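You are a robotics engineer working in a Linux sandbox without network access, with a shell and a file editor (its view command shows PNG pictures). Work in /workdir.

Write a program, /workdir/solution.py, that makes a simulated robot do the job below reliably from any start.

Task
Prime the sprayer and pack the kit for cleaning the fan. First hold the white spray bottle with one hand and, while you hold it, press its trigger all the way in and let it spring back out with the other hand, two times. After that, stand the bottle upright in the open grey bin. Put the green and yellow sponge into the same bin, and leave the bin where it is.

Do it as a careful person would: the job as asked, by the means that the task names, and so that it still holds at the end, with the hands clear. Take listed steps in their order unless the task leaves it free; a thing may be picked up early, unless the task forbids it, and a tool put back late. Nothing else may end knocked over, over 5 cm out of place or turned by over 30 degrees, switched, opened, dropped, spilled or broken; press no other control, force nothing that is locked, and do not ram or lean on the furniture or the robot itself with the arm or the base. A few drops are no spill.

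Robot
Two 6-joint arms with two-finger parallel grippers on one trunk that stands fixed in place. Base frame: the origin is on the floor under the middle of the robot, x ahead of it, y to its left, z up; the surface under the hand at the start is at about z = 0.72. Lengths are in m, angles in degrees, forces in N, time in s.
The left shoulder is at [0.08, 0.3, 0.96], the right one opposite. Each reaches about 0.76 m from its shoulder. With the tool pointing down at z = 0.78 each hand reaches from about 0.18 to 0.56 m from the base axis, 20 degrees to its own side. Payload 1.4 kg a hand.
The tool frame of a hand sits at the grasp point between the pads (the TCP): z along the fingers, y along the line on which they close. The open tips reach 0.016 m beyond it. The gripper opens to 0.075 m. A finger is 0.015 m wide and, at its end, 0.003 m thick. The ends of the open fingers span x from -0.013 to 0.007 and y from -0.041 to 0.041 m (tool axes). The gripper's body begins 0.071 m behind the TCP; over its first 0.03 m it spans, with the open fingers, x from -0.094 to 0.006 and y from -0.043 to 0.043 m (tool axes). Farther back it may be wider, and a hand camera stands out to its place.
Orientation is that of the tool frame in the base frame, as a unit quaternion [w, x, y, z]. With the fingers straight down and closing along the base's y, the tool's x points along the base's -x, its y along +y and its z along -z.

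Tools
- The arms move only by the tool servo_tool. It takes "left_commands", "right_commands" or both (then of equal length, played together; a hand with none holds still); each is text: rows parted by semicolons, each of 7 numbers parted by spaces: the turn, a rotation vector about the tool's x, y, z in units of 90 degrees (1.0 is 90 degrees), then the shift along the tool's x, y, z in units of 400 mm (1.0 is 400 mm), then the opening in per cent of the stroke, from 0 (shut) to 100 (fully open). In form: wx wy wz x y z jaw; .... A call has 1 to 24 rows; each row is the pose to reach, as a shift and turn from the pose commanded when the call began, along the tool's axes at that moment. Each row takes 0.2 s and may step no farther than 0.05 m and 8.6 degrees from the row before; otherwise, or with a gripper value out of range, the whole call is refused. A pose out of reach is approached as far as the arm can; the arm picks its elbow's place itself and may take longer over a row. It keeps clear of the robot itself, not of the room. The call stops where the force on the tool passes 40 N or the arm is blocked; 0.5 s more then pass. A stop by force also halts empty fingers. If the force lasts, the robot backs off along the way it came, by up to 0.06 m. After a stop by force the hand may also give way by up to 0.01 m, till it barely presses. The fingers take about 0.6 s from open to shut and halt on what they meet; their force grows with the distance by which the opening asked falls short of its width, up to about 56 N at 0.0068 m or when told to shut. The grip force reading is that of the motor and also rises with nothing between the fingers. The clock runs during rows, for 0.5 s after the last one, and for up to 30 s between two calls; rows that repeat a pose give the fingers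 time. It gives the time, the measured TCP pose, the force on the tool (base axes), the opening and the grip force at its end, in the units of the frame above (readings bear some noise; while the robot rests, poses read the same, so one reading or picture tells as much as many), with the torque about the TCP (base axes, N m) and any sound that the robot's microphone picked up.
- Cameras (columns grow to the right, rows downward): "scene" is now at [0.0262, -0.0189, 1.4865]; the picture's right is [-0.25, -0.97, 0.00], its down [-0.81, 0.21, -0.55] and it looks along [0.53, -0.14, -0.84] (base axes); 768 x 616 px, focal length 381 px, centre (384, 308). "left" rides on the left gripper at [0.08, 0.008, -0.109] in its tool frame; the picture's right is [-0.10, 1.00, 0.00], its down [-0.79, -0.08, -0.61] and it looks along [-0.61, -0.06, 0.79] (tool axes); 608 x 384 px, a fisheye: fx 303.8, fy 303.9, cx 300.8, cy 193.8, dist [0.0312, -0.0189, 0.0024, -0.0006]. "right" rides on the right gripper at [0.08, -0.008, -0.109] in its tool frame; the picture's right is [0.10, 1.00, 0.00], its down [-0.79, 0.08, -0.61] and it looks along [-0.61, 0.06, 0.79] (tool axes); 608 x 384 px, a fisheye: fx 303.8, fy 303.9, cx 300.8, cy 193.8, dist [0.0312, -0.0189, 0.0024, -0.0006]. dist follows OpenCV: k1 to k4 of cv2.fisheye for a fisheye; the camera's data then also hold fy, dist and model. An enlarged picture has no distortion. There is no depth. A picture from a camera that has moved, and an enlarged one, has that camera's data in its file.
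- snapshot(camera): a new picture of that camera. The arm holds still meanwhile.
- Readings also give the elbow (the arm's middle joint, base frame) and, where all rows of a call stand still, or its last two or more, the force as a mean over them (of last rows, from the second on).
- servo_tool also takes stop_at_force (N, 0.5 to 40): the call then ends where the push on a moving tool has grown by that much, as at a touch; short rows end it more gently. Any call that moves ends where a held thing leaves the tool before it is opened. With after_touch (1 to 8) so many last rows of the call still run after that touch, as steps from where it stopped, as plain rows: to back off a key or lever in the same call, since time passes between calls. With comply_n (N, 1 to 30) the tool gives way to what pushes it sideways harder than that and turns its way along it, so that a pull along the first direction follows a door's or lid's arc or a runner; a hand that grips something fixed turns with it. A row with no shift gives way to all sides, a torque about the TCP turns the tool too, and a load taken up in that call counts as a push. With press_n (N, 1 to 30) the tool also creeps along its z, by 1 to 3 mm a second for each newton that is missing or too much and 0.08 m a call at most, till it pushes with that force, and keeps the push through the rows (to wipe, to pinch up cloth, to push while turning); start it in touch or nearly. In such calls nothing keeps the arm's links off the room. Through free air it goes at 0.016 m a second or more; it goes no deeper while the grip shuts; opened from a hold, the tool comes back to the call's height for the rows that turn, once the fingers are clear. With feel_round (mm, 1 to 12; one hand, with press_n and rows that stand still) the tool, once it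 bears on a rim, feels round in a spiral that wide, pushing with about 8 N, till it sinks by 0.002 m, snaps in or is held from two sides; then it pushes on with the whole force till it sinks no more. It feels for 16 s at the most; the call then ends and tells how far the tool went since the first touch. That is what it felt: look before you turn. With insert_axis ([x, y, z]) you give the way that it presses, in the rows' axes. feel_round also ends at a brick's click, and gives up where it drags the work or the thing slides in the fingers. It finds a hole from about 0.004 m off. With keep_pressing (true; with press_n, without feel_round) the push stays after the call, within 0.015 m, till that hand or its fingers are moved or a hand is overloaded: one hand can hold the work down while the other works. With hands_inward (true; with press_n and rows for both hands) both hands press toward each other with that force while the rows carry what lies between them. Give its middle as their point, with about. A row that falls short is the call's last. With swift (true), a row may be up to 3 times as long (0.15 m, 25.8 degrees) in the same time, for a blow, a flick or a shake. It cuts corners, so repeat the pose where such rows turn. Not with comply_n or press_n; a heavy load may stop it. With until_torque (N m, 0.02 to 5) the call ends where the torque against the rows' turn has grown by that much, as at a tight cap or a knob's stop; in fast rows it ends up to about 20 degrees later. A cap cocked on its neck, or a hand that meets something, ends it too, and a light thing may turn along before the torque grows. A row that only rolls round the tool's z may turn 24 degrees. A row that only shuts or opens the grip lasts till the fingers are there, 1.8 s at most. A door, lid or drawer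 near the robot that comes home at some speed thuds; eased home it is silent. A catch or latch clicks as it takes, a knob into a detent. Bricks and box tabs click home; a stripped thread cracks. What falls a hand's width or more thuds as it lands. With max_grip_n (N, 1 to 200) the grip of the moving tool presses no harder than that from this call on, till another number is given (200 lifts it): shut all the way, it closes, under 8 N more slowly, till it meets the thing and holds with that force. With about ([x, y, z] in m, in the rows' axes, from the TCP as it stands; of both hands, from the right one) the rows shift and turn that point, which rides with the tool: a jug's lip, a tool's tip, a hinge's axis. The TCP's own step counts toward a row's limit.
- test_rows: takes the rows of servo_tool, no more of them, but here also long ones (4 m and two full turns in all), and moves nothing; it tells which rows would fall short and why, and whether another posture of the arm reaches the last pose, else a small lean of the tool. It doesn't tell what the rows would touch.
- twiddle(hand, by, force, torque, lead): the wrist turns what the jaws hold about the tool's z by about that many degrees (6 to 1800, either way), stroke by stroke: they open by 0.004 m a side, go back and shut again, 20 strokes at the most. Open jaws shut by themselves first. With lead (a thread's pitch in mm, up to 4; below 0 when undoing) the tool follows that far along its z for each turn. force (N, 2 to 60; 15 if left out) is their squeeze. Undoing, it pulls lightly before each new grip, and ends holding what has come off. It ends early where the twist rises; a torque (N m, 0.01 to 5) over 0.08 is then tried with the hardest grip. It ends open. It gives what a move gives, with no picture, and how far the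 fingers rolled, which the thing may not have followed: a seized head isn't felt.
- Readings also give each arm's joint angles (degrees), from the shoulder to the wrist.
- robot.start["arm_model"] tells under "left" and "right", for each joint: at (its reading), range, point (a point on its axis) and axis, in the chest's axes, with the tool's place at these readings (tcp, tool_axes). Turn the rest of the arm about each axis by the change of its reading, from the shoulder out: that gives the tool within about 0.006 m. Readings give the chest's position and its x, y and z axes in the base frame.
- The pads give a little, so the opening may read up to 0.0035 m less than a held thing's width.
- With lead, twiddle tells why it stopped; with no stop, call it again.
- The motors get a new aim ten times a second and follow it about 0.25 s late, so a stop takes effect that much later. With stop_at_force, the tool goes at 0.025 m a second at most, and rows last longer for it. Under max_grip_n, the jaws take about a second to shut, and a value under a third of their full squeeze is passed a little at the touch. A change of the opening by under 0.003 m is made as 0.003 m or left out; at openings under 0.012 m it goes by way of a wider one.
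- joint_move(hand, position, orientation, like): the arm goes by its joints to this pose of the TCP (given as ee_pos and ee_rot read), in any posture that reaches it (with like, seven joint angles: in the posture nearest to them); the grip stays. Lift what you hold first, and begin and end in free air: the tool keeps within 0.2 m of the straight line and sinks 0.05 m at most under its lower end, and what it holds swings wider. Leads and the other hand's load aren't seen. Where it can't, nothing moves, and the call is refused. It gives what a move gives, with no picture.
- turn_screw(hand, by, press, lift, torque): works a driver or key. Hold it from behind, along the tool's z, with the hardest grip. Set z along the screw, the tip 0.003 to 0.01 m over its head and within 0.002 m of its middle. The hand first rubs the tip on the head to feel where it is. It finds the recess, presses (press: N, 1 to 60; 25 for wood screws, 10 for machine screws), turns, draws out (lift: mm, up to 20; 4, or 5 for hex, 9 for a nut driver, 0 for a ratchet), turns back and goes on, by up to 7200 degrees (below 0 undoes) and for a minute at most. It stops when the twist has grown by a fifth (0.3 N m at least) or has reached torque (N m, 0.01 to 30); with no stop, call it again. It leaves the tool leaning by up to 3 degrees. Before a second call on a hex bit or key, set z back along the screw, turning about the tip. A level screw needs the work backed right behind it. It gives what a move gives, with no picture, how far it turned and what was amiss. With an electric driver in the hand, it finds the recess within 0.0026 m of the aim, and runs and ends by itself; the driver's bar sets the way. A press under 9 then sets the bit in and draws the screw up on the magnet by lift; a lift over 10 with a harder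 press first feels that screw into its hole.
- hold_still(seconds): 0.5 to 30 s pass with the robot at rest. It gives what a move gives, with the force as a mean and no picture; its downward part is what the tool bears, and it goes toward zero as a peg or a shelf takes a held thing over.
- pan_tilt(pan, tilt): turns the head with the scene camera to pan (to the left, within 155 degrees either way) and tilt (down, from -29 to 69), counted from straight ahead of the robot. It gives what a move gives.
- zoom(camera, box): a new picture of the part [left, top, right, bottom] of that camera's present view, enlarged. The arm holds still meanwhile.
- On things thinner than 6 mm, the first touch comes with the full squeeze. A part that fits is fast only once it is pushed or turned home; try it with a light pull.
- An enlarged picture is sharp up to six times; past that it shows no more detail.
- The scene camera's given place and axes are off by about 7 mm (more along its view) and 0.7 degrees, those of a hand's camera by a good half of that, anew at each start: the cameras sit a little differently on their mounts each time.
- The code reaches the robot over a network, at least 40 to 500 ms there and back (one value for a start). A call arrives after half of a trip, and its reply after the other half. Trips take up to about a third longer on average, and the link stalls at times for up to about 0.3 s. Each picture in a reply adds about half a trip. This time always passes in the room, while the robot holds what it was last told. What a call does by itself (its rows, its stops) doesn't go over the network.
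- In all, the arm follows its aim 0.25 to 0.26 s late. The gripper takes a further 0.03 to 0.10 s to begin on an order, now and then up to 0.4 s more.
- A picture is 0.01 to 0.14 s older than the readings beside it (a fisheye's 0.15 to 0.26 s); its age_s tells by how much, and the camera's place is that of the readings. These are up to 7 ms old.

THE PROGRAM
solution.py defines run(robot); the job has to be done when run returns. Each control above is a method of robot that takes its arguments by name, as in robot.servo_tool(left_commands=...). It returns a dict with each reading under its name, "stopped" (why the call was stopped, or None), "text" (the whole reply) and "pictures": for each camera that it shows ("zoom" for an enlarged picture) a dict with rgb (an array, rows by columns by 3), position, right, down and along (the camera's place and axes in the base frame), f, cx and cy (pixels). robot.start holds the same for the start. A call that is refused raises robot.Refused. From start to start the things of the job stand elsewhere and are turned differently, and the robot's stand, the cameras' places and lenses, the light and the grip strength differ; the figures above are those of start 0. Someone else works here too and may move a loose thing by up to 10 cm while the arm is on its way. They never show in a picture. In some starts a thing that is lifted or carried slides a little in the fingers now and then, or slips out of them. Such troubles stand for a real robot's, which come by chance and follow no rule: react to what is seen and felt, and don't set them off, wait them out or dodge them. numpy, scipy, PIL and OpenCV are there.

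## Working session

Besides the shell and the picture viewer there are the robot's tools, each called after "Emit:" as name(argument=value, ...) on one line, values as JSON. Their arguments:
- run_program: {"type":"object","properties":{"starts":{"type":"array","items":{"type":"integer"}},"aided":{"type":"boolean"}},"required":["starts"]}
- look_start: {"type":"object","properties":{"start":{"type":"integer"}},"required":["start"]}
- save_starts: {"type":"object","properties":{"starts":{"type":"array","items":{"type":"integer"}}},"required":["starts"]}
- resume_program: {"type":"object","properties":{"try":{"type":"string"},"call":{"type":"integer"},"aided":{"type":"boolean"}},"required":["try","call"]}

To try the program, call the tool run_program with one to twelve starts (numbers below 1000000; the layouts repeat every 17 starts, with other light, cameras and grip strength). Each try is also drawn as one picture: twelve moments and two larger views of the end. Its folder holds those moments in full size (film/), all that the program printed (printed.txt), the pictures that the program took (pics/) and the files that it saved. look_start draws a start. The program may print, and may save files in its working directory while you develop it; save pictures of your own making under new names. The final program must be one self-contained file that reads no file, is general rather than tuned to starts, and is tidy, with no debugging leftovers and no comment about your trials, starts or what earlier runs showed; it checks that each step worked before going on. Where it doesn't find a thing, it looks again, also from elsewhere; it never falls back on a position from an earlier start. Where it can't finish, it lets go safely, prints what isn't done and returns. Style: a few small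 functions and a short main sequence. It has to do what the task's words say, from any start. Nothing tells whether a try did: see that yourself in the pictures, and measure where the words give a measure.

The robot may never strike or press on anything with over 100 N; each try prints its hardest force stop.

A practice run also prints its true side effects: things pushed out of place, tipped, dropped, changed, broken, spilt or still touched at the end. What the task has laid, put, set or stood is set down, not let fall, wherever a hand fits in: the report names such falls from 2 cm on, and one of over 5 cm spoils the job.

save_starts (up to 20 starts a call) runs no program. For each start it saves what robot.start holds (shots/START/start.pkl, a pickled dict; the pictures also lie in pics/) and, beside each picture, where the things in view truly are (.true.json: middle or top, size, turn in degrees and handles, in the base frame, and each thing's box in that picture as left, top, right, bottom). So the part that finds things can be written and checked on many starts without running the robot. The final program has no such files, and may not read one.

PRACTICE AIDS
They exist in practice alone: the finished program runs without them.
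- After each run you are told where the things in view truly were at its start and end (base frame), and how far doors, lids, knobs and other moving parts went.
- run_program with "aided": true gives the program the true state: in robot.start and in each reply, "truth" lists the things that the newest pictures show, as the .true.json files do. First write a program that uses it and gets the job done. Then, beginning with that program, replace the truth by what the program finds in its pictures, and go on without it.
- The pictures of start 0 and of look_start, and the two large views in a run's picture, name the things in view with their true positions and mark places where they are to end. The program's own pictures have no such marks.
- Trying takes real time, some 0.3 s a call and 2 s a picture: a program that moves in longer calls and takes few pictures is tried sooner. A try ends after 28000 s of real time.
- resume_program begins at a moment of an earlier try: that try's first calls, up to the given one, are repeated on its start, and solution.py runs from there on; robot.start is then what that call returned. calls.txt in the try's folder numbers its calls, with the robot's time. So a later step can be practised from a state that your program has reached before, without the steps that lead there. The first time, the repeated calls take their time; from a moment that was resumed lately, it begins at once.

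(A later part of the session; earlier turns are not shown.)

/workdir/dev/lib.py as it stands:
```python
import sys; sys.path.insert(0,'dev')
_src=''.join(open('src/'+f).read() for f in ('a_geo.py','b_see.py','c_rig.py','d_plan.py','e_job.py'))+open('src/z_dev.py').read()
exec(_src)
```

Emit:
run_program(starts=[98,99,100,101,102,103,104,105,106,107,108,109])

```text
start 98: the program ran to its end; ended at 313 s after 145 calls; force stops 0; side effects: none; picture: runs/048_start98/film.png
truly, at the start (base frame, m): spray bottle middle [0.412, 0.256, 0.855], turned 132.0 degrees; spray bottle trigger middle [0.436, 0.229, 0.945], turned to -0.0 degrees (shut 0.0, open 20.0); parts bin middle [0.449, -0.29, 0.784], turned -90.0 degrees; sponge middle [0.334, -0.118, 0.736]; pivot nut middle [0.65, 0.071, 0.723], turned -70.0 degrees; pivot bolt middle [0.633, 0.039, 0.725], turned -93.0 degrees; speed knob middle [0.626, 0.0, 0.737], turned -50.0 degrees; cross-head screwdriver middle [0.775, -0.194, 0.733], turned 93.0 degrees; mains cord middle [0.75, -0.229, 0.732]; front guard middle [0.843, 0.079, 0.93], turned 18.0 degrees; fan rotor middle [0.865, 0.078, 0.899], turned to 0.0 degrees (shut 0.0, open 360.0)
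truly, at the end (base frame, m): spray bottle middle [0.47, -0.284, 0.862], turned 4.0 degrees; spray bottle trigger middle [0.433, -0.29, 0.952], turned to -0.0 degrees (shut 0.0, open 20.0); parts bin middle [0.432, -0.286, 0.785], turned -88.0 degrees; sponge middle [0.373, -0.263, 0.744]
truly, parts that move: spray bottle trigger turns from 0 (shut) to 20 (open) degrees: -0 at the start, -0 to 20 on the way, -0 at the end; fan rotor turns from 0 (shut) to 360 (open) degrees: 0 at the start, 0 to 0 on the way, 0 at the end
Done: the sprayer is primed and stands in the bin with the sponge.

start 99: the program ran to its end; ended at 235 s after 115 calls; force stops 0; side effects: none; picture: runs/048_start99/film.png
truly, at the start (base frame, m): spray bottle middle [0.464, 0.108, 0.855], turned 46.0 degrees; spray bottle trigger middle [0.439, 0.082, 0.945], turned to -0.0 degrees (shut 0.0, open 20.0); parts bin middle [0.449, -0.24, 0.784], turned -90.0 degrees; sponge middle [0.318, -0.081, 0.736]; pivot nut middle [0.65, 0.121, 0.723], turned -70.0 degrees; pivot bolt middle [0.633, 0.089, 0.725], turned -93.0 degrees; speed knob middle [0.626, 0.05, 0.737], turned -50.0 degrees; cross-head screwdriver middle [0.775, -0.144, 0.733], turned 93.0 degrees; mains cord middle [0.75, -0.179, 0.732]
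truly, at the end (base frame, m): spray bottle middle [0.488, -0.238, 0.86], turned 1.0 degrees; spray bottle trigger middle [0.448, -0.239, 0.95], turned to -0.0 degrees (shut 0.0, open 20.0); parts bin middle [0.45, -0.24, 0.783], turned -90.0 degrees; sponge middle [0.392, -0.241, 0.741]
truly, parts that move: spray bottle trigger turns from 0 (shut) to 20 (open) degrees: -0 at the start, -0 to 20 on the way, -0 at the end; fan rotor turns from 0 (shut) to 360 (open) degrees: 0 at the start, 0 to 0 on the way, 0 at the end
Done: the sprayer is primed and stands in the bin with the sponge.

start 100: the program ran to its end; ended at 190 s after 91 calls; force stops 0; side effects: none; picture: runs/048_start100/film.png
truly, at the start (base frame, m): spray bottle middle [0.47, 0.154, 0.855], turned 8.0 degrees; spray bottle trigger middle [0.433, 0.148, 0.945], turned to -0.0 degrees (shut 0.0, open 20.0); parts bin middle [0.449, -0.24, 0.784], turned -90.0 degrees; sponge middle [0.469, -0.042, 0.736]; pivot nut middle [0.65, 0.121, 0.723], turned -70.0 degrees; pivot bolt middle [0.633, 0.089, 0.725], turned -93.0 degrees; speed knob middle [0.626, 0.05, 0.737], turned -50.0 degrees; cross-head screwdriver middle [0.775, -0.144, 0.733], turned 93.0 degrees; mains cord middle [0.75, -0.179, 0.732]
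truly, at the end (base frame, m): spray bottle middle [0.487, -0.259, 0.861], turned 0.0 degrees; spray bottle trigger middle [0.451, -0.262, 0.951], turned to -0.0 degrees (shut 0.0, open 20.0); parts bin middle [0.452, -0.24, 0.785], turned -89.0 degrees; sponge middle [0.389, -0.248, 0.743]
truly, parts that move: spray bottle trigger turns from 0 (shut) to 20 (open) degrees: -0 at the start, -0 to 20 on the way, -0 at the end; fan rotor turns from 0 (shut) to 360 (open) degrees: 0 at the start, 0 to 0 on the way, 0 at the end; clamp screw turns from 0 (shut) to 1440 (open) degrees: 720 at the start, 720 to 720 on the way, 720 at the end
Done: the sprayer is primed and stands in the bin with the sponge.

start 101: the program ran to its end; ended at 247 s after 118 calls; force stops 0; side effects: none; picture: runs/048_start101/film.png
truly, at the start (base frame, m): spray bottle middle [0.534, 0.121, 0.855], turned -134.0 degrees; spray bottle trigger middle [0.559, 0.147, 0.945], turned to -0.0 degrees (shut 0.0, open 20.0); parts bin middle [0.449, -0.29, 0.784], turned -90.0 degrees; sponge middle [0.375, 0.022, 0.736]; cross-head screwdriver middle [0.775, -0.194, 0.733], turned 93.0 degrees; pivot nut middle [0.65, 0.071, 0.723], turned -70.0 degrees; mains cord middle [0.75, -0.229, 0.732]; pivot bolt middle [0.633, 0.039, 0.725], turned -93.0 degrees; speed knob middle [0.626, 0.0, 0.737], turned -50.0 degrees
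truly, at the end (base frame, m): spray bottle middle [0.496, -0.29, 0.862], turned 177.0 degrees; spray bottle trigger middle [0.526, -0.295, 0.954], turned to -0.0 degrees (shut 0.0, open 20.0); parts bin middle [0.45, -0.29, 0.783], turned -90.0 degrees; sponge middle [0.388, -0.29, 0.741]
truly, parts that move: spray bottle trigger turns from 0 (shut) to 20 (open) degrees: -0 at the start, -0 to 20 on the way, -0 at the end; fan rotor turns from 0 (shut) to 360 (open) degrees: 0 at the start, 0 to 0 on the way, 0 at the end; clamp screw turns from 0 (shut) to 1440 (open) degrees: 720 at the start, 720 to 720 on the way, 720 at the end
Done: the sprayer is primed and stands in the bin with the sponge.

start 102: the program ran to its end; ended at 306 s after 134 calls; force stops 0; side effects: none; picture: runs/048_start102/film.png
truly, at the start (base frame, m): spray bottle middle [0.621, 0.105, 0.855], turned 15.0 degrees; spray bottle trigger middle [0.585, 0.096, 0.945], turned to -0.0 degrees (shut 0.0, open 20.0); parts bin middle [0.549, -0.34, 0.784], turned -90.0 degrees; sponge middle [0.431, -0.112, 0.736]; speed knob middle [0.726, -0.05, 0.737], turned -50.0 degrees
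truly, at the end (base frame, m): spray bottle middle [0.591, -0.335, 0.86], turned 178.0 degrees; spray bottle trigger middle [0.627, -0.337, 0.951], turned to -0.0 degrees (shut 0.0, open 20.0); parts bin middle [0.55, -0.34, 0.783], turned -90.0 degrees; sponge middle [0.487, -0.336, 0.741]
truly, parts that move: spray bottle trigger turns from 0 (shut) to 20 (open) degrees: -0 at the start, -0 to 20 on the way, -0 at the end; fan rotor turns from 0 (shut) to 360 (open) degrees: 0 at the start, 0 to 0 on the way, 0 at the end
Done: the sprayer is primed and stands in the bin with the sponge.

start 103: the program ran to its end; ended at 193 s after 94 calls; force stops 0; side effects: none; picture: runs/048_start103/film.png
truly, at the start (base frame, m): spray bottle middle [0.55, 0.149, 0.855], turned 161.0 degrees; spray bottle trigger middle [0.585, 0.137, 0.945], turned to -0.0 degrees (shut 0.0, open 20.0); parts bin middle [0.549, -0.29, 0.784], turned -90.0 degrees; sponge middle [0.524, -0.109, 0.736]
truly, at the end (base frame, m): spray bottle middle [0.583, -0.277, 0.859], turned -3.0 degrees; spray bottle trigger middle [0.547, -0.276, 0.95], turned to -0.0 degrees (shut 0.0, open 20.0); parts bin middle [0.55, -0.29, 0.783], turned -90.0 degrees; sponge middle [0.486, -0.293, 0.744]
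truly, parts that move: spray bottle trigger turns from 0 (shut) to 20 (open) degrees: -0 at the start, -0 to 20 on the way, -0 at the end; fan rotor turns from 0 (shut) to 360 (open) degrees: 0 at the start, 0 to 0 on the way, 0 at the end; light switch rocker turns from -7 (shut) to 7 (open) degrees: 7 at the start, 7 to 7 on the way, 7 at the end
Done: the sprayer is primed and stands in the bin with the sponge.

start 104: the program ran to its end; ended at 271 s after 114 calls; force stops 0; side effects: none; picture: runs/048_start104/film.png
truly, at the start (base frame, m): spray bottle middle [0.37, 0.361, 0.855], turned 100.0 degrees; spray bottle trigger middle [0.377, 0.324, 0.945], turned to -0.0 degrees (shut 0.0, open 20.0); parts bin middle [0.399, -0.14, 0.784], turned -90.0 degrees; sponge middle [0.31, 0.106, 0.736]; pivot nut middle [0.6, 0.221, 0.723], turned -70.0 degrees; pivot bolt middle [0.583, 0.189, 0.725], turned -93.0 degrees; speed knob middle [0.576, 0.15, 0.737], turned -50.0 degrees; swing cord toggle middle [0.661, -0.1, 0.725], turned -98.0 degrees; cross-head screwdriver middle [0.725, -0.044, 0.733], turned 93.0 degrees; mains cord middle [0.7, -0.079, 0.732]; front guard middle [0.793, 0.229, 0.93], turned 18.0 degrees; fan rotor middle [0.815, 0.228, 0.899], turned to 0.0 degrees (shut 0.0, open 360.0)
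truly, at the end (base frame, m): spray bottle middle [0.452, -0.119, 0.862], turned -179.0 degrees; spray bottle trigger middle [0.482, -0.119, 0.955], turned to -0.0 degrees (shut 0.0, open 20.0); parts bin middle [0.401, -0.14, 0.783], turned -90.0 degrees; sponge middle [0.337, -0.135, 0.74]
truly, parts that move: spray bottle trigger turns from 0 (shut) to 20 (open) degrees: -0 at the start, -0 to 20 on the way, -0 at the end; fan rotor turns from 0 (shut) to 360 (open) degrees: 0 at the start, 0 to 0 on the way, 0 at the end
Done: the sprayer is primed and stands in the bin with the sponge.

start 105: the program ran to its end; ended at 205 s after 92 calls; force stops 0; side effects: none; picture: runs/048_start105/film.png
truly, at the start (base frame, m): spray bottle middle [0.57, 0.006, 0.855], turned -83.0 degrees; spray bottle trigger middle [0.565, 0.043, 0.945], turned to -0.0 degrees (shut 0.0, open 20.0); parts bin middle [0.549, -0.34, 0.784], turned -90.0 degrees; sponge middle [0.471, -0.113, 0.736]; speed knob middle [0.726, -0.05, 0.737], turned -50.0 degrees
truly, at the end (base frame, m): spray bottle middle [0.593, -0.331, 0.86], turned -179.0 degrees; spray bottle trigger middle [0.628, -0.33, 0.95], turned to -0.0 degrees (shut 0.0, open 20.0); parts bin middle [0.548, -0.336, 0.782], turned -92.0 degrees; sponge middle [0.492, -0.328, 0.74]
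truly, parts that move: spray bottle trigger turns from 0 (shut) to 20 (open) degrees: -0 at the start, -0 to 20 on the way, -0 at the end; fan rotor turns from 0 (shut) to 360 (open) degrees: 0 at the start, 0 to 0 on the way, 0 at the end
Done: the sprayer is primed and stands in the bin with the sponge.

start 106: the program ran to its end; ended at 243 s after 101 calls; force stops 0; side effects: none; picture: runs/048_start106/film.png
truly, at the start (base frame, m): spray bottle middle [0.463, 0.221, 0.855], turned 86.0 degrees; spray bottle trigger middle [0.46, 0.184, 0.945], turned to -0.0 degrees (shut 0.0, open 20.0); parts bin middle [0.449, -0.24, 0.784], turned -90.0 degrees; sponge middle [0.361, 0.074, 0.736]; swing cord toggle middle [0.711, -0.2, 0.725], turned -98.0 degrees; cross-head screwdriver middle [0.775, -0.144, 0.733], turned 93.0 degrees; mains cord middle [0.75, -0.179, 0.732]; pivot nut middle [0.65, 0.121, 0.723], turned -70.0 degrees; pivot bolt middle [0.633, 0.089, 0.725], turned -93.0 degrees; speed knob middle [0.626, 0.05, 0.737], turned -50.0 degrees
truly, at the end (base frame, m): spray bottle middle [0.48, -0.223, 0.859], turned 176.0 degrees; spray bottle trigger middle [0.517, -0.226, 0.949], turned to -0.0 degrees (shut 0.0, open 20.0); parts bin middle [0.441, -0.239, 0.783], turned -90.0 degrees; sponge middle [0.378, -0.228, 0.743]
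truly, parts that move: spray bottle trigger turns from 0 (shut) to 20 (open) degrees: -0 at the start, -0 to 20 on the way, -0 at the end; fan rotor turns from 0 (shut) to 360 (open) degrees: 0 at the start, 0 to 0 on the way, 0 at the end
Done: the sprayer is primed and stands in the bin with the sponge.

start 107: the program ran to its end; ended at 270 s after 116 calls; force stops 0; side effects: none; picture: runs/048_start107/film.png
truly, at the start (base frame, m): spray bottle middle [0.567, 0.289, 0.855], turned 27.0 degrees; spray bottle trigger middle [0.534, 0.272, 0.945], turned to -0.0 degrees (shut 0.0, open 20.0); parts bin middle [0.599, -0.19, 0.784], turned -90.0 degrees; sponge middle [0.502, 0.03, 0.736]
truly, at the end (base frame, m): spray bottle middle [0.637, -0.217, 0.861], turned 0.0 degrees; spray bottle trigger middle [0.6, -0.221, 0.951], turned to -0.0 degrees (shut 0.0, open 20.0); parts bin middle [0.599, -0.191, 0.785], turned -89.0 degrees; sponge middle [0.537, -0.195, 0.743]
truly, parts that move: spray bottle trigger turns from 0 (shut) to 20 (open) degrees: -0 at the start, -0 to 20 on the way, -0 at the end
Done: the sprayer is primed and stands in the bin with the sponge.

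start 108: the program ran to its end; ended at 222 s after 112 calls; force stops 0; side effects: none; picture: runs/048_start108/film.png
truly, at the start (base frame, m): spray bottle middle [0.323, 0.23, 0.855], turned 14.0 degrees; spray bottle trigger middle [0.287, 0.221, 0.945], turned to -0.0 degrees (shut 0.0, open 20.0); parts bin middle [0.449, -0.24, 0.784], turned -90.0 degrees; sponge middle [0.459, 0.088, 0.736]; pivot nut middle [0.65, 0.121, 0.723], turned -70.0 degrees; pivot bolt middle [0.633, 0.089, 0.725], turned -93.0 degrees; swing cord toggle middle [0.711, -0.2, 0.725], turned -98.0 degrees; speed knob middle [0.626, 0.05, 0.737], turned -50.0 degrees; cross-head screwdriver middle [0.775, -0.144, 0.733], turned 93.0 degrees; mains cord middle [0.75, -0.179, 0.732]
truly, at the end (base frame, m): spray bottle middle [0.482, -0.238, 0.859], turned -1.0 degrees; spray bottle trigger middle [0.445, -0.238, 0.95], turned to -0.0 degrees (shut 0.0, open 20.0); parts bin middle [0.45, -0.24, 0.783], turned -90.0 degrees; sponge middle [0.385, -0.233, 0.745]
truly, parts that move: spray bottle trigger turns from 0 (shut) to 20 (open) degrees: -0 at the start, -0 to 20 on the way, -0 at the end; fan rotor turns from 0 (shut) to 360 (open) degrees: 0 at the start, 0 to 0 on the way, 0 at the end
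Done: the sprayer is primed and stands in the bin with the sponge.

start 109: the program ran to its end; ended at 239 s after 123 calls; force stops 0; side effects: none; picture: runs/048_start109/film.png
truly, at the start (base frame, m): spray bottle middle [0.547, 0.263, 0.855], turned 46.0 degrees; spray bottle trigger middle [0.522, 0.237, 0.945], turned to -0.0 degrees (shut 0.0, open 20.0); parts bin middle [0.549, -0.14, 0.784], turned -90.0 degrees; sponge middle [0.545, 0.121, 0.736]; pivot bolt middle [0.733, 0.189, 0.725], turned -93.0 degrees; speed knob middle [0.726, 0.15, 0.737], turned -50.0 degrees; pivot nut middle [0.75, 0.221, 0.723], turned -70.0 degrees
truly, at the end (base frame, m): spray bottle middle [0.584, -0.151, 0.859], turned 3.0 degrees; spray bottle trigger middle [0.548, -0.153, 0.95], turned to -0.0 degrees (shut 0.0, open 20.0); parts bin middle [0.549, -0.141, 0.783], turned -90.0 degrees; sponge middle [0.486, -0.14, 0.741]
truly, parts that move: spray bottle trigger turns from 0 (shut) to 20 (open) degrees: -0 at the start, -0 to 20 on the way, -0 at the end; fan rotor turns from 0 (shut) to 360 (open) degrees: 0 at the start, 0 to 0 on the way, 0 at the end
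Done: the sprayer is primed and stands in the bin with the sponge.
```

View /workdir/runs/048_start98/film.png

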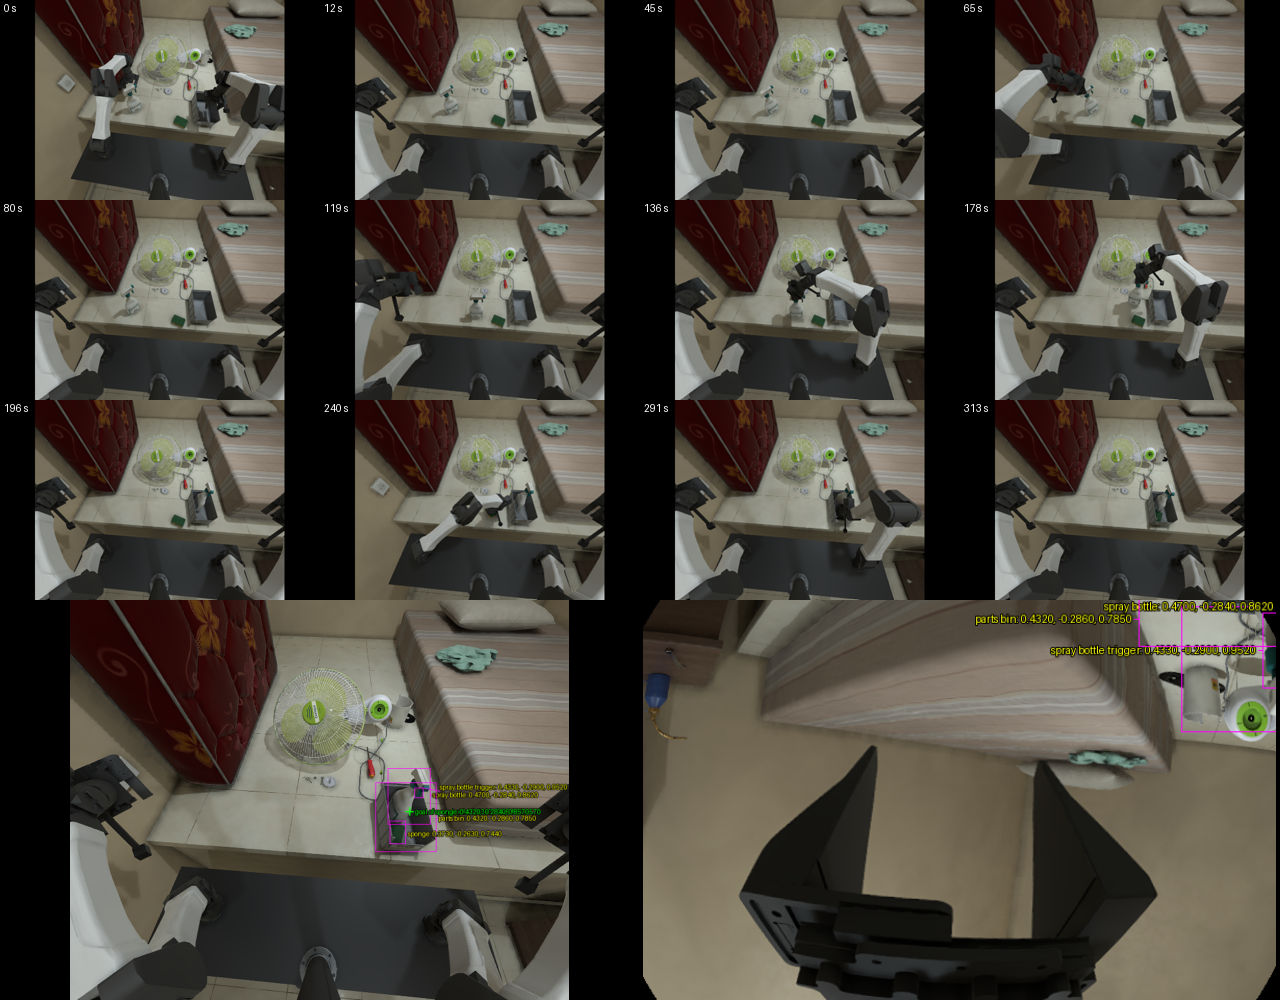

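View /workdir/runs/048_start107/film.png

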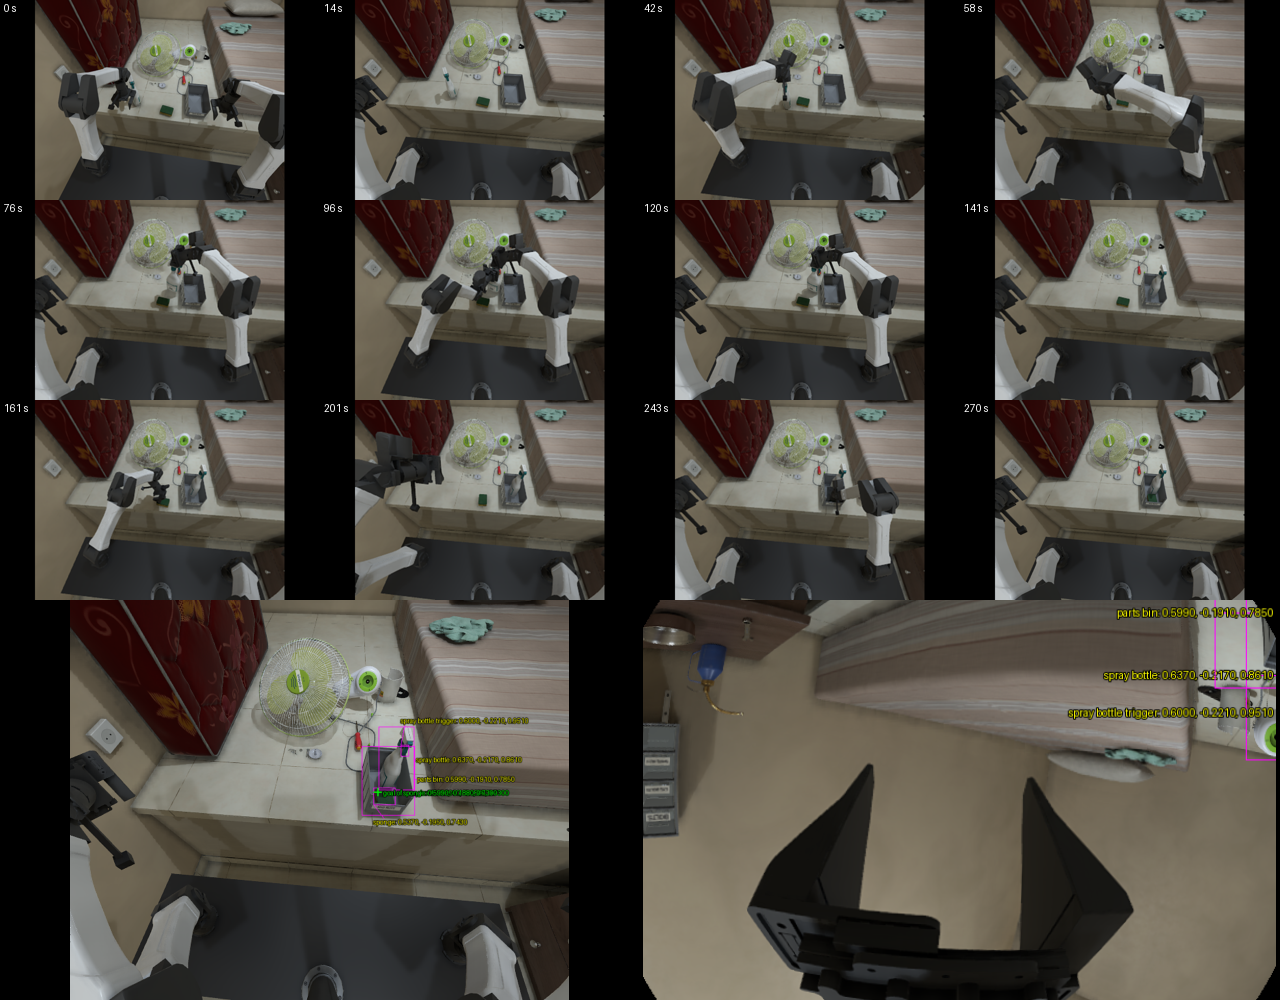

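```bash
cd /workdir && ls runs/048_start98 runs/048_start98/film && cat dev/t23.py && python dev/t23.py 048
```

```text
runs/048_start98:
calls.txt
film
film.png
pics
printed.txt
solution.py

runs/048_start98/film:
00_0s.png
01_12s.png
02_45s.png
03_65s.png
04_80s.png
05_119s.png
06_136s.png
07_178s.png
08_196s.png
09_240s.png
10_291s.png
11_313s.png
exec(open('/workdir/dev/lib.py').read())
import glob
rows=[]
for d in sorted(glob.glob('/workdir/runs/0*/log.pkl')):
    if d[14:17]<sys.argv[1]: continue
    L=pickle.load(open(d,'rb')); t={}; bin0=None; first=None
    for l in L:
        for x in l.get('truth') or []: t[x['name']]=x
        if 'parts bin' in t and bin0 is None: bin0=t['parts bin']
        if first is None and 'spray bottle' in t and 'parts bin' in t and l['right_width']>0.07 and abs(t['spray bottle']['centre'][1]-t['parts bin']['centre'][1])<0.06 and t['spray bottle']['centre'][2]<0.87 and l['right_ee_pos'][2]>1.09: first=dict(t)
    if first is None: continue
    s=d[14:25]
    for tt in (first,t):
        b,n=tt['spray bottle'],tt['parts bin']
        R=rot('z',n['yaw']+90); rel=R.T@(np.array(b['centre'])-n['centre'])*1000
        s+=' | rel %4.0f %4.0f z %.3f yaw %4.0f tilt %s'%(rel[0],rel[1],b['centre'][2],b['yaw'],b.get('tilt'))+' bin %s'%((np.array(n['centre'])-bin0['centre'])*1000).round()
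    rows.append((first['spray bottle'].get('tilt') or 0,s))
for _,s in sorted(rows): print(s)
print(t['parts bin']); print(t['spray bottle'])
Traceback (most recent call last):
  File "/workdir/dev/t23.py", line 19, in <module>
    print(t['parts bin']); print(t['spray bottle'])
          ^
NameError: name 't' is not defined
```

```bash
cd /workdir && cut -c1-150 runs/048_start98/calls.txt | sed -n 1,150p; ls runs/048_start98/pics | tr '\n' ' '
```

```text
1 5.4 s servo_tool
2 5.7 s snapshot
3 10.8 s servo_tool
4 10.9 s snapshot
5 12.1 s pan_tilt
6 12.2 s snapshot
7 12.5 s zoom
8 12.8 s zoom
9 13.2 s zoom
10 24.9 s servo_tool
11 25.0 s snapshot
12 26.8 s servo_tool
13 26.9 s snapshot
14 30.4 s servo_tool
15 32.1 s servo_tool
16 33.1 s servo_tool
17 34.9 s servo_tool
18 37.9 s servo_tool
19 39.3 s servo_tool
20 41.1 s servo_tool
21 45.3 s servo_tool
22 45.4 s snapshot
23 45.7 s zoom
24 46.0 s zoom
25 46.5 s zoom
26 59.6 s servo_tool
27 59.8 s snapshot
28 61.5 s servo_tool
29 61.6 s snapshot
30 65.1 s servo_tool
31 66.7 s servo_tool
32 67.7 s servo_tool
33 69.5 s servo_tool
34 72.6 s servo_tool
35 74.0 s servo_tool
36 75.8 s servo_tool
37 80.1 s servo_tool
38 80.2 s snapshot
39 80.4 s zoom
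40 80.7 s zoom
41 81.2 s zoom
42 94.5 s servo_tool
43 94.6 s snapshot
44 96.2 s servo_tool
45 96.3 s snapshot
46 99.6 s servo_tool
47 101.2 s servo_tool
48 102.2 s servo_tool
49 104.1 s servo_tool
50 109.1 s servo_tool
51 112.3 s servo_tool
52 113.7 s servo_tool
53 119.2 s servo_tool
54 121.0 s servo_tool
55 121.1 s snapshot
56 121.3 s zoom
57 121.7 s zoom
58 122.1 s zoom
59 127.6 s servo_tool
60 127.7 s snapshot
61 129.7 s servo_tool
62 129.7 s snapshot
63 131.1 s servo_tool
64 132.1 s servo_tool
65 133.7 s servo_tool
66 135.5 s servo_tool
67 141.8 s servo_tool
68 147.3 s servo_tool
69 148.7 s servo_tool
70 148.8 s snapshot
71 150.5 s servo_tool
72 150.6 s snapshot
73 152.2 s servo_tool
74 153.2 s servo_tool
75 154.8 s servo_tool
76 158.0 s servo_tool
77 160.0 s servo_tool
78 160.1 s snapshot
79 161.9 s servo_tool
80 162.0 s snapshot
81 165.5 s servo_tool
82 167.5 s servo_tool
83 167.6 s snapshot
84 169.4 s servo_tool
85 169.5 s snapshot
86 175.2 s servo_tool
87 177.6 s servo_tool
88 177.7 s snapshot
89 177.9 s zoom
90 183.5 s servo_tool
91 187.1 s servo_tool
92 190.3 s servo_tool
93 191.7 s servo_tool
94 196.1 s servo_tool
95 196.2 s snapshot
96 196.4 s zoom
97 196.8 s zoom
98 197.1 s zoom
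99 213.8 s servo_tool
100 217.2 s servo_tool
101 217.3 s snapshot
102 219.2 s servo_tool
103 219.3 s snapshot
104 220.8 s servo_tool
105 221.8 s servo_tool
106 223.4 s servo_tool
107 226.4 s servo_tool
108 231.9 s servo_tool
109 235.1 s servo_tool
110 238.3 s servo_tool
111 239.5 s servo_tool
112 241.2 s servo_tool
113 244.6 s servo_tool
114 251.2 s servo_tool
115 253.0 s servo_tool
116 258.5 s servo_tool
117 261.3 s servo_tool
118 261.4 s snapshot
119 261.6 s zoom
120 261.9 s zoom
121 262.3 s zoom
122 267.9 s servo_tool
123 269.5 s servo_tool
124 269.6 s snapshot
125 271.1 s servo_tool
126 271.2 s snapshot
127 272.7 s servo_tool
128 273.7 s servo_tool
129 275.3 s servo_tool
130 278.6 s servo_tool
131 284.0 s servo_tool
132 285.8 s servo_tool
133 287.0 s servo_tool
134 291.2 s servo_tool
135 292.4 s servo_tool
136 294.0 s servo_tool
137 297.4 s servo_tool
138 304.1 s servo_tool
139 305.9 s servo_tool
140 311.3 s servo_tool
141 312.4 s servo_tool
142 312.4 s snapshot
143 312.7 s zoom
144 313.0 s zoom
145 313.4 s zoom
000_left.json 000_left.png 000_right.json 000_right.png 000_scene.json 000_scene.png 003_left.json 003_left.png 006_right.json 006_right.png 008_scene.json 008_scene.png 009_zoom.json 009_zoom.png 010_zoom.json 010_zoom.png 011_zoom.json 011_zoom.png 014_left.json 014_left.png 016_left.json 016_left.png 028_scene.json 028_scene.png 029_zoom.json 029_zoom.png 030_zoom.json 030_zoom.png 031_zoom.json 031_zoom.png 034_left.json 034_left.png 036_left.json 036_left.png 048_scene.json 048_scene.png 049_zoom.json 049_zoom.png 050_zoom.json 050_zoom.png 051_zoom.json 051_zoom.png 054_left.json 054_left.png 056_left.json 056_left.png 069_scene.json 069_scene.png 070_zoom.json 070_zoom.png 071_zoom.json 071_zoom.png 072_zoom.json 072_zoom.png 075_right.json 075_right.png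 077_right.json 077_right.png 087_left.json 087_left.png 089_left.json 089_left.png 096_left.json 096_left.png 098_left.json 098_left.png 102_left.json 102_left.png 104_left.json 104_left.png 108_scene.json 108_scene.png 109_zoom.json 109_zoom.png 116_scene.json 116_scene.png 117_zoom.json 117_zoom.png 118_zoom.json 118_zoom.png 119_zoom.json 119_zoom.png 123_left.json 123_left.png 125_left.json 125_left.png 143_scene.json 143_scene.png 144_zoom.json 144_zoom.png 145_zoom.json 145_zoom.png 146_zoom.json 146_zoom.png 149_right.json 149_right.png 151_right.json 151_right.png 170_scene.json 170_scene.png 171_zoom.json 171_zoom.png 172_zoom.json 172_zoom.png 173_zoom.json 173_zoom.png 
```

```bash
cd /workdir && python - <<'E'
from PIL import Image
d='runs/048_start98/pics/'
names=['011_zoom','072_zoom','109_zoom','119_zoom','146_zoom','173_zoom','171_zoom','172_zoom']
W=400
m=Image.new('RGB',(4*W,2*W))
for i,n in enumerate(names):
    m.paste(Image.open(d+n+'.png').convert('RGB').resize((W,W)),((i%4)*W,(i//4)*W))
m.save('tmp/s98_zooms.png')
E
```

```text
(no output)
```

View /workdir/tmp/s98_zooms.png

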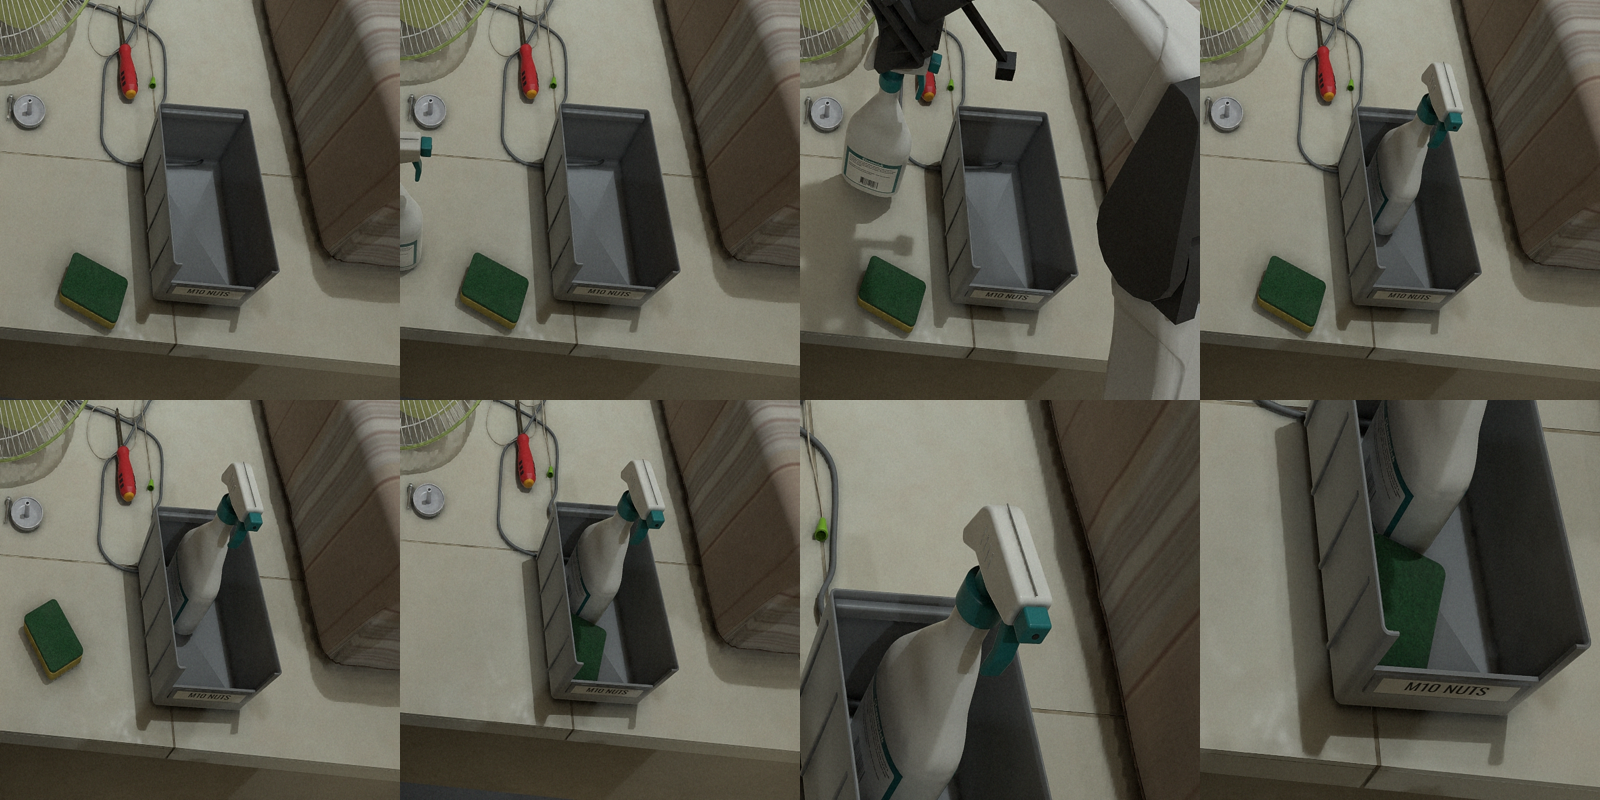

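```bash
cd /workdir && ls -d runs/*/ | sed 's/_start.*//' | sort | uniq -c | tr '\n' ' '; echo; ls runs/0*/log.pkl | sed 's/_start.*//' | sort | uniq -c | tr '\n' ' '; echo; cat runs/048_start98/printed.txt; grep -l "offset" dev/t*.py; cat src/z_dev.py
```

```text
      1 runs/002       1 runs/003       4 runs/004      12 runs/005       1 runs/006       1 runs/007       1 runs/008       1 runs/009       1 runs/010       1 runs/011       1 runs/012       1 runs/013       1 runs/014       1 runs/015       1 runs/016       1 runs/017       1 runs/018       1 runs/019       4 runs/020       6 runs/021       8 runs/022       1 runs/023       1 runs/024       7 runs/025       1 runs/026       4 runs/027      12 runs/028       1 runs/029       1 runs/030       4 runs/031      12 runs/032      12 runs/033      12 runs/035      12 runs/036       1 runs/037       1 runs/038       1 runs/039       1 runs/040       1 runs/041      12 runs/042       1 runs/043      12 runs/044      12 runs/045       4 runs/046       6 runs/047      12 runs/048 
      1 runs/003       4 runs/004      12 runs/005       1 runs/006       1 runs/007       1 runs/012       1 runs/014       1 runs/015       1 runs/016       1 runs/017       1 runs/018       1 runs/019       4 runs/020       6 runs/021       8 runs/022       1 runs/023       1 runs/024       7 runs/025       4 runs/027      12 runs/028       4 runs/031      12 runs/032      12 runs/035      12 runs/036       1 runs/037       1 runs/038       1 runs/039       1 runs/040       1 runs/041      12 runs/042       1 runs/043       4 runs/046       6 runs/047 
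Done: the sprayer is primed and stands in the bin with the sponge.

import pickle, time
np.set_printoptions(precision=3, suppress=True, linewidth=170)
SHOWN, LOG, TRUTH, NOTES, LOOKS = [], [], {}, [], []
NAMES = {'bottle': 'spray bottle', 'bin': 'parts bin', 'sponge': 'sponge'}
def note(*a):
    NOTES.append(' '.join(str(x) for x in ('%5.1f' % (LOG[-1]['time_s'] if LOG else 0),) + a))
def record(rig, hand):
    LOG.append(dict({k: v for k, v in rig.state.items() if k not in ('pictures',)}, hand=hand, aim=rig.aim[hand], goal=rig.goal[hand], load=rig.load[hand], trim=rig.trim[hand]))
def truth(rig, reply):
    TRUTH.clear(); TRUTH.update({t['name']: t for t in reply.get('truth', [])})
def true_pose(thing, truth=TRUTH):
    t = truth.get(NAMES.get(thing.name))
    if not t: return None
    if thing is BOTTLE:
        R = rot('z', t['yaw'] + 180)
        return frame(np.array(t['centre']) - R @ [0.0055, 0, 0.135], R)
    if thing is BIN: return frame(np.r_[t['centre'][:2], .72], rot('z', t['yaw'] + 90))
    c = np.array(t['corners'])[:, :2]
    e = max([c[1] - c[0], c[2] - c[1]], key=np.linalg.norm)
    return frame(np.array(t['centre']) - [0, 0, 0.016], rot('z', np.degrees(np.arctan2(e[1], e[0]))))
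def versus(thing, T):
    t = true_pose(thing)
    if t is None: return ''
    e = wrap(yaw(T) - yaw(t))
    if thing is SPONGE: e = (e + 90) % 180 - 90
    return 'vs truth %s %.0f' % (((point(T, thing.centre) - point(t, thing.centre)) * 1000).round(), e)
def show(rig, hand, tag):
    g, p = rig.goal[hand], rig.pose(hand)
    note(tag, hand, p[:3, 3], 'err', ((p - g)[:3, 3] * 1000).round(0), 'lead %.0f' % (1000 * np.linalg.norm((rig.aim[hand] - p)[:3, 3])), 'w', rig.state[hand + '_width'], rig.state[hand + '_grasp_force'])
def tell(rig, hand, thing):
    if 'truth' not in rig.robot.start: return
    rig.picture(hand)
    if NAMES[thing.name] not in TRUTH: rig.picture('scene')
    t = TRUTH.get(NAMES[thing.name])
    if t: note('      truth', thing.name, t['centre'], t.get('foot_top_z', t.get('top_z')), 'tilt', t.get('tilt'), 'yaw %.0f' % yaw(true_pose(thing)), 'trig', TRUTH.get('spray bottle trigger', {}).get('now'))
def overlay(view, drawn, seen, score):
    im = cv2.resize(np.clip(255 * (view.rgb / 255) ** 0.7, 0, 255).astype(np.uint8), (240, 240), interpolation=cv2.INTER_CUBIC)
    for m, c in ((seen, (255, 255, 0)), (drawn, (255, 0, 0))):
        m = (cv2.resize(m, (240, 240)) > 0.55).astype(np.uint8)
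        im[(m - cv2.erode(m, np.ones((3, 3)))) > 0] = c
    cv2.putText(im, '%.2f' % score, (2, 14), 0, 0.5, (255, 255, 255), 1)
    return im
def sheet(items, name, cols=6):
    ims = [overlay(*s) for s in items]
    ims += [ims[0] * 0] * (-len(ims) % cols)
    cv2.imwrite(name, np.vstack([np.hstack(ims[k:k + cols]) for k in range(0, len(ims), cols)])[..., ::-1])
_run = run
def run(robot):
    try:
        _run(robot)
    finally:
        open('notes.txt', 'w').write('\n'.join(NOTES) + '\n')
        pickle.dump(LOG, open('log.pkl', 'wb'))
        pickle.dump(LOOKS, open('looks.pkl', 'wb'))
        if SHOWN: sheet(SHOWN, 'fits.png')
```

```bash
cd /workdir && for f in dev/t24.py dev/t25.py dev/t26.py dev/t27.py dev/t28.py dev/t29.py dev/t30.py dev/t31.py dev/t32.py dev/t33.py dev/t34.py; do echo "== $f"; head -c 700 $f; echo; done
```

```text
== dev/t24.py
exec(open('dev/lib.py').read())
import glob, json, re, os
from PIL import Image
def load(p):
    d = json.load(open(p + '.json')); d['rgb'] = np.array(Image.open(p + '.png').convert('RGB')); return d
cases = []
for run_ in sorted(glob.glob('runs/03[12]_*')):
    lines = open(run_ + '/notes.txt').read().splitlines()
    ks = [k for k, l in enumerate(lines) if 'check bin' in l]
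    if not ks: continue
    k = ks[0]; t = float(lines[k].split()[0])
    places = {}
    for l in lines[:k]:
        m = re.match(r'\s*[\d.]+ locate (\w+) \[\s*(\S+)\s+(\S+)\s*\] (\S+)', l)
        if m: places[m[1]] = frame([float(m[2]), float(m[3]), TABLE], rot('z', float(m[4])))
        m = re.match(r'\s*[\d.]+ prim
== dev/t25.py
import json, glob, re, numpy as np, os
N = {'bottle': 'spray bottle', 'bin': 'parts bin', 'sponge': 'sponge'}
for run in sorted(glob.glob('runs/0[23]*_start*')):
    if not os.path.exists(run + '/notes.txt'): continue
    s = run.split('start')[1]
    truth = {}
    for f in glob.glob(f'shots/{s}/pics/*.true.json'):
        j = json.load(open(f))
        for t in (j if isinstance(j, list) else j.get('things', j.get('truth'))): truth[t['name']] = t
    if not truth: continue
    first = {}
    for l in open(run + '/notes.txt'):
        m = re.match(r'\s*[\d.]+ locate (\w+) \[\s*(\S+)\s+(\S+)\s*\] (\S+)', l)
        if m: first.setdefault(m[1], np.array([float(m[2]), float(m[3])]))
    print(r
== dev/t26.py
import glob, os, json, sys, numpy as np, cv2
ims = []
for run in sorted(glob.glob('runs/035_*')):
    c = []
    for p in sorted(glob.glob(run + '/pics/*_right.json')):
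        j = json.load(open(p)); c.append((p, j['position']))
    c = c[-6:]
    print(run, [(os.path.basename(p)[:3], np.round(q, 2).tolist()) for p, q in c][:2])
    ims.append(cv2.resize(cv2.imread(c[0][0][:-5] + '.png'), (456, 288)))
cv2.imwrite('tmp/m.png', np.vstack([np.hstack(ims[k:k + 3]) for k in range(0, 12, 3)]))

== dev/t27.py
exec(open('/workdir/dev/lib.py').read())
import glob,re
num=lambda s:np.array([float(x) for x in re.findall(r'-?\d+\.?\d*',s)])
br=lambda l:[num(x) for x in re.findall(r'\[([^\]]*)\]',l)]
rows=[]; brow=[]
for d in sorted(glob.glob('/workdir/runs/0*/notes.txt')):
    if d[14:17]<sys.argv[1]: continue
    N=open(d).read().splitlines()
    idx=[i for i,l in enumerate(N) if 'carried right' in l and i+1<len(N) and 'truth sponge' in N[i+1] and br(l)[0][2]>0.785]
    ib=[i for i,l in enumerate(N) if 'open right' in l and i+1<len(N) and 'truth bottle' in N[i+1]]
    if not idx or not ib: continue
    i=idx[-1]; ib=ib[-1]
    sg=[l for l in N[:i] if 'sight right sponge' in l][-2:]
    shift=br(sg[0])
== dev/t28.py
exec(open('/workdir/dev/lib.py').read())
import glob,re
num=lambda s:np.array([float(x) for x in re.findall(r'-?\d+\.?\d*',s)])
br=lambda l:[num(x) for x in re.findall(r'\[([^\]]*)\]',l)]
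rows=[]
for d in sorted(glob.glob('/workdir/runs/0*/notes.txt')):
    if d[14:17]<sys.argv[1]: continue
    N=open(d).read().splitlines()
    bins=[l for l in N if 'locate bin' in l]
    if not bins: continue
    binp=br(bins[0])[0]-br(bins[0])[1][:2]/1000
    for i,l in enumerate(N[:-5]):
        if 'carried right' in l and 'truth bottle' in N[i+1] and abs(br(N[i+1])[0][1]-binp[1])<0.05 and 'down right' in N[i+2]:
            sg=[x for x in N[:i] if 'sight right bottle' in x][-2:]
            if len(sg)<2:
== dev/t29.py
import pickle, glob, numpy as np
for d in sorted(glob.glob('runs/0[23]*/log.pkl')):
    L = pickle.load(open(d, 'rb'))
    for a, b in zip(L, L[1:]):
        if b['stopped'] and 'left the tool' in b['stopped']:
            h = b['hand']
            print(d[5:17], h, b['stopped'][11:17], 'w', a[h + '_width'], '->', b[h + '_width'], 'F', a[h + '_grasp_force'], '->', b[h + '_grasp_force'],
                  'moved', (1000 * (np.array(b[h + '_ee_pos']) - a[h + '_ee_pos'])).round(), [k for k in b if 'sound' in k or 'heard' in k], b.get('sound', ''))

== dev/t30.py
exec(open('/workdir/dev/lib.py').read())
import glob,re,os,json
num=lambda s:np.array([float(x) for x in re.findall(r'-?\d+\.?\d*',s)])
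br=lambda l:[num(x) for x in re.findall(r'\[([^\]]*)\]',l)]
rows=[]
for d in sorted(glob.glob('/workdir/runs/0*/notes.txt')):
    if d[14:17]<sys.argv[1]: continue
    D=os.path.dirname(d)
    N=open(d).read().splitlines()
    try: L=pickle.load(open(D+'/log.pkl','rb'))
    except Exception: continue
    mount={}
    for i,l in enumerate(N):
        m=re.match(r'\s*([\d.]+) mount (\w+)',l)
        if m: mount[m.group(2)]=br(l)[0]
        m=re.match(r'\s*([\d.]+) shut (\w+)',l)
        if m and i+2<len(N) and 'truth bottle' in N[i+1]:
            t,hand=float
== dev/t31.py
exec(open('dev/lib.py').read())
import glob
C = np.array([0.085, 0, -0.12])
for d in sorted(glob.glob('runs/0[23]*/log.pkl')):
    L = pickle.load(open(d, 'rb'))
    b = [l['time_s'] for l in L if "robot's body" in l['text']]
    if b: print(d, b[:3], len(b))

== dev/t32.py
import pickle,glob,re,collections,numpy as np
rows=pickle.load(open('tmp/grips.pkl','rb'))
by=collections.defaultdict(list)
for r in rows:
    s=int(r['run'].split('start')[1]); by[s%17,s,r['run'][:3]].append(('%s%.0f%s'%(r['hand'][0],r['pitch'],'f' if abs(r['rel'])>90 else 'b'))+('*' if r['slip'] else ''))
last=None
for k in sorted(by):
    if k[0]!=last: print('\nlayout',k[0],end=': '); last=k[0]
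    print('%d/%s[%s]'%(k[1],k[2],' '.join(by[k])),end=' ')
print()
n=s=0
for d in sorted(glob.glob('runs/0*/notes.txt')):
    N=open(d).read().splitlines()
    for i,l in enumerate(N):
        if ' shut ' in l and i+2<len(N) and 'truth sponge' in N[i+1]:
            n+=1
            if 'STOP' in N
== dev/t33.py
exec(open('/workdir/dev/lib.py').read())
import glob,re
num=lambda s:np.array([float(x) for x in re.findall(r'-?\d+\.?\d*',s)])
br=lambda l:[num(x) for x in re.findall(r'\[([^\]]*)\]',l)]
rows=[]
for d in sorted(glob.glob('/workdir/runs/0*/log.pkl')):
    if d[14:17]<sys.argv[1]: continue
    L=pickle.load(open(d,'rb')); t={}; states=[]
    for l in L:
        for x in l.get('truth') or []: t[x['name']]=x
        if {'spray bottle','parts bin','spray bottle trigger'}<=set(t) and abs(t['spray bottle']['centre'][1]-t['parts bin']['centre'][1])<0.06: states.append((l,dict(t)))
    def foot(t):
        b,n,g=t['spray bottle'],t['parts bin'],t['spray bottle trigger']
        away=abs(b['yaw'])>90
== dev/t34.py
import sys; sys.argv=['x']
exec(open('/workdir/dev/sim.py').read().replace("if __name__ == '__main__'","if 0"))
for seed in (29,132,153,162,169,257,295,357):
    W,_=layout(seed); S=W['sponge']
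    print(seed,'bin',W['bin'][:2,3],'sponge rel',(S-W['bin'])[:2,3],'yaw %.0f'%yaw(S))
    obs=[(BIN,W['bin']),(PLATE,np.eye(4))]; bot=[(BOTTLE,W['bin']@frame(BOTTLE_BERTH))]
    for hand in SIDE:
        for end in (0,180):
            s=''
            for pitch in (45,55,65,75,85,90,95,100):
                T=S@frame([0,0,.023],tool_rot(end,pitch))
                sl=[slack(ik(hand,P)) for P in (T,raised(T,.04),backed(T,STANDOFF),backed(T,.06))]
                r=[min(hand_room(hand,backed(T,b),o) f
```

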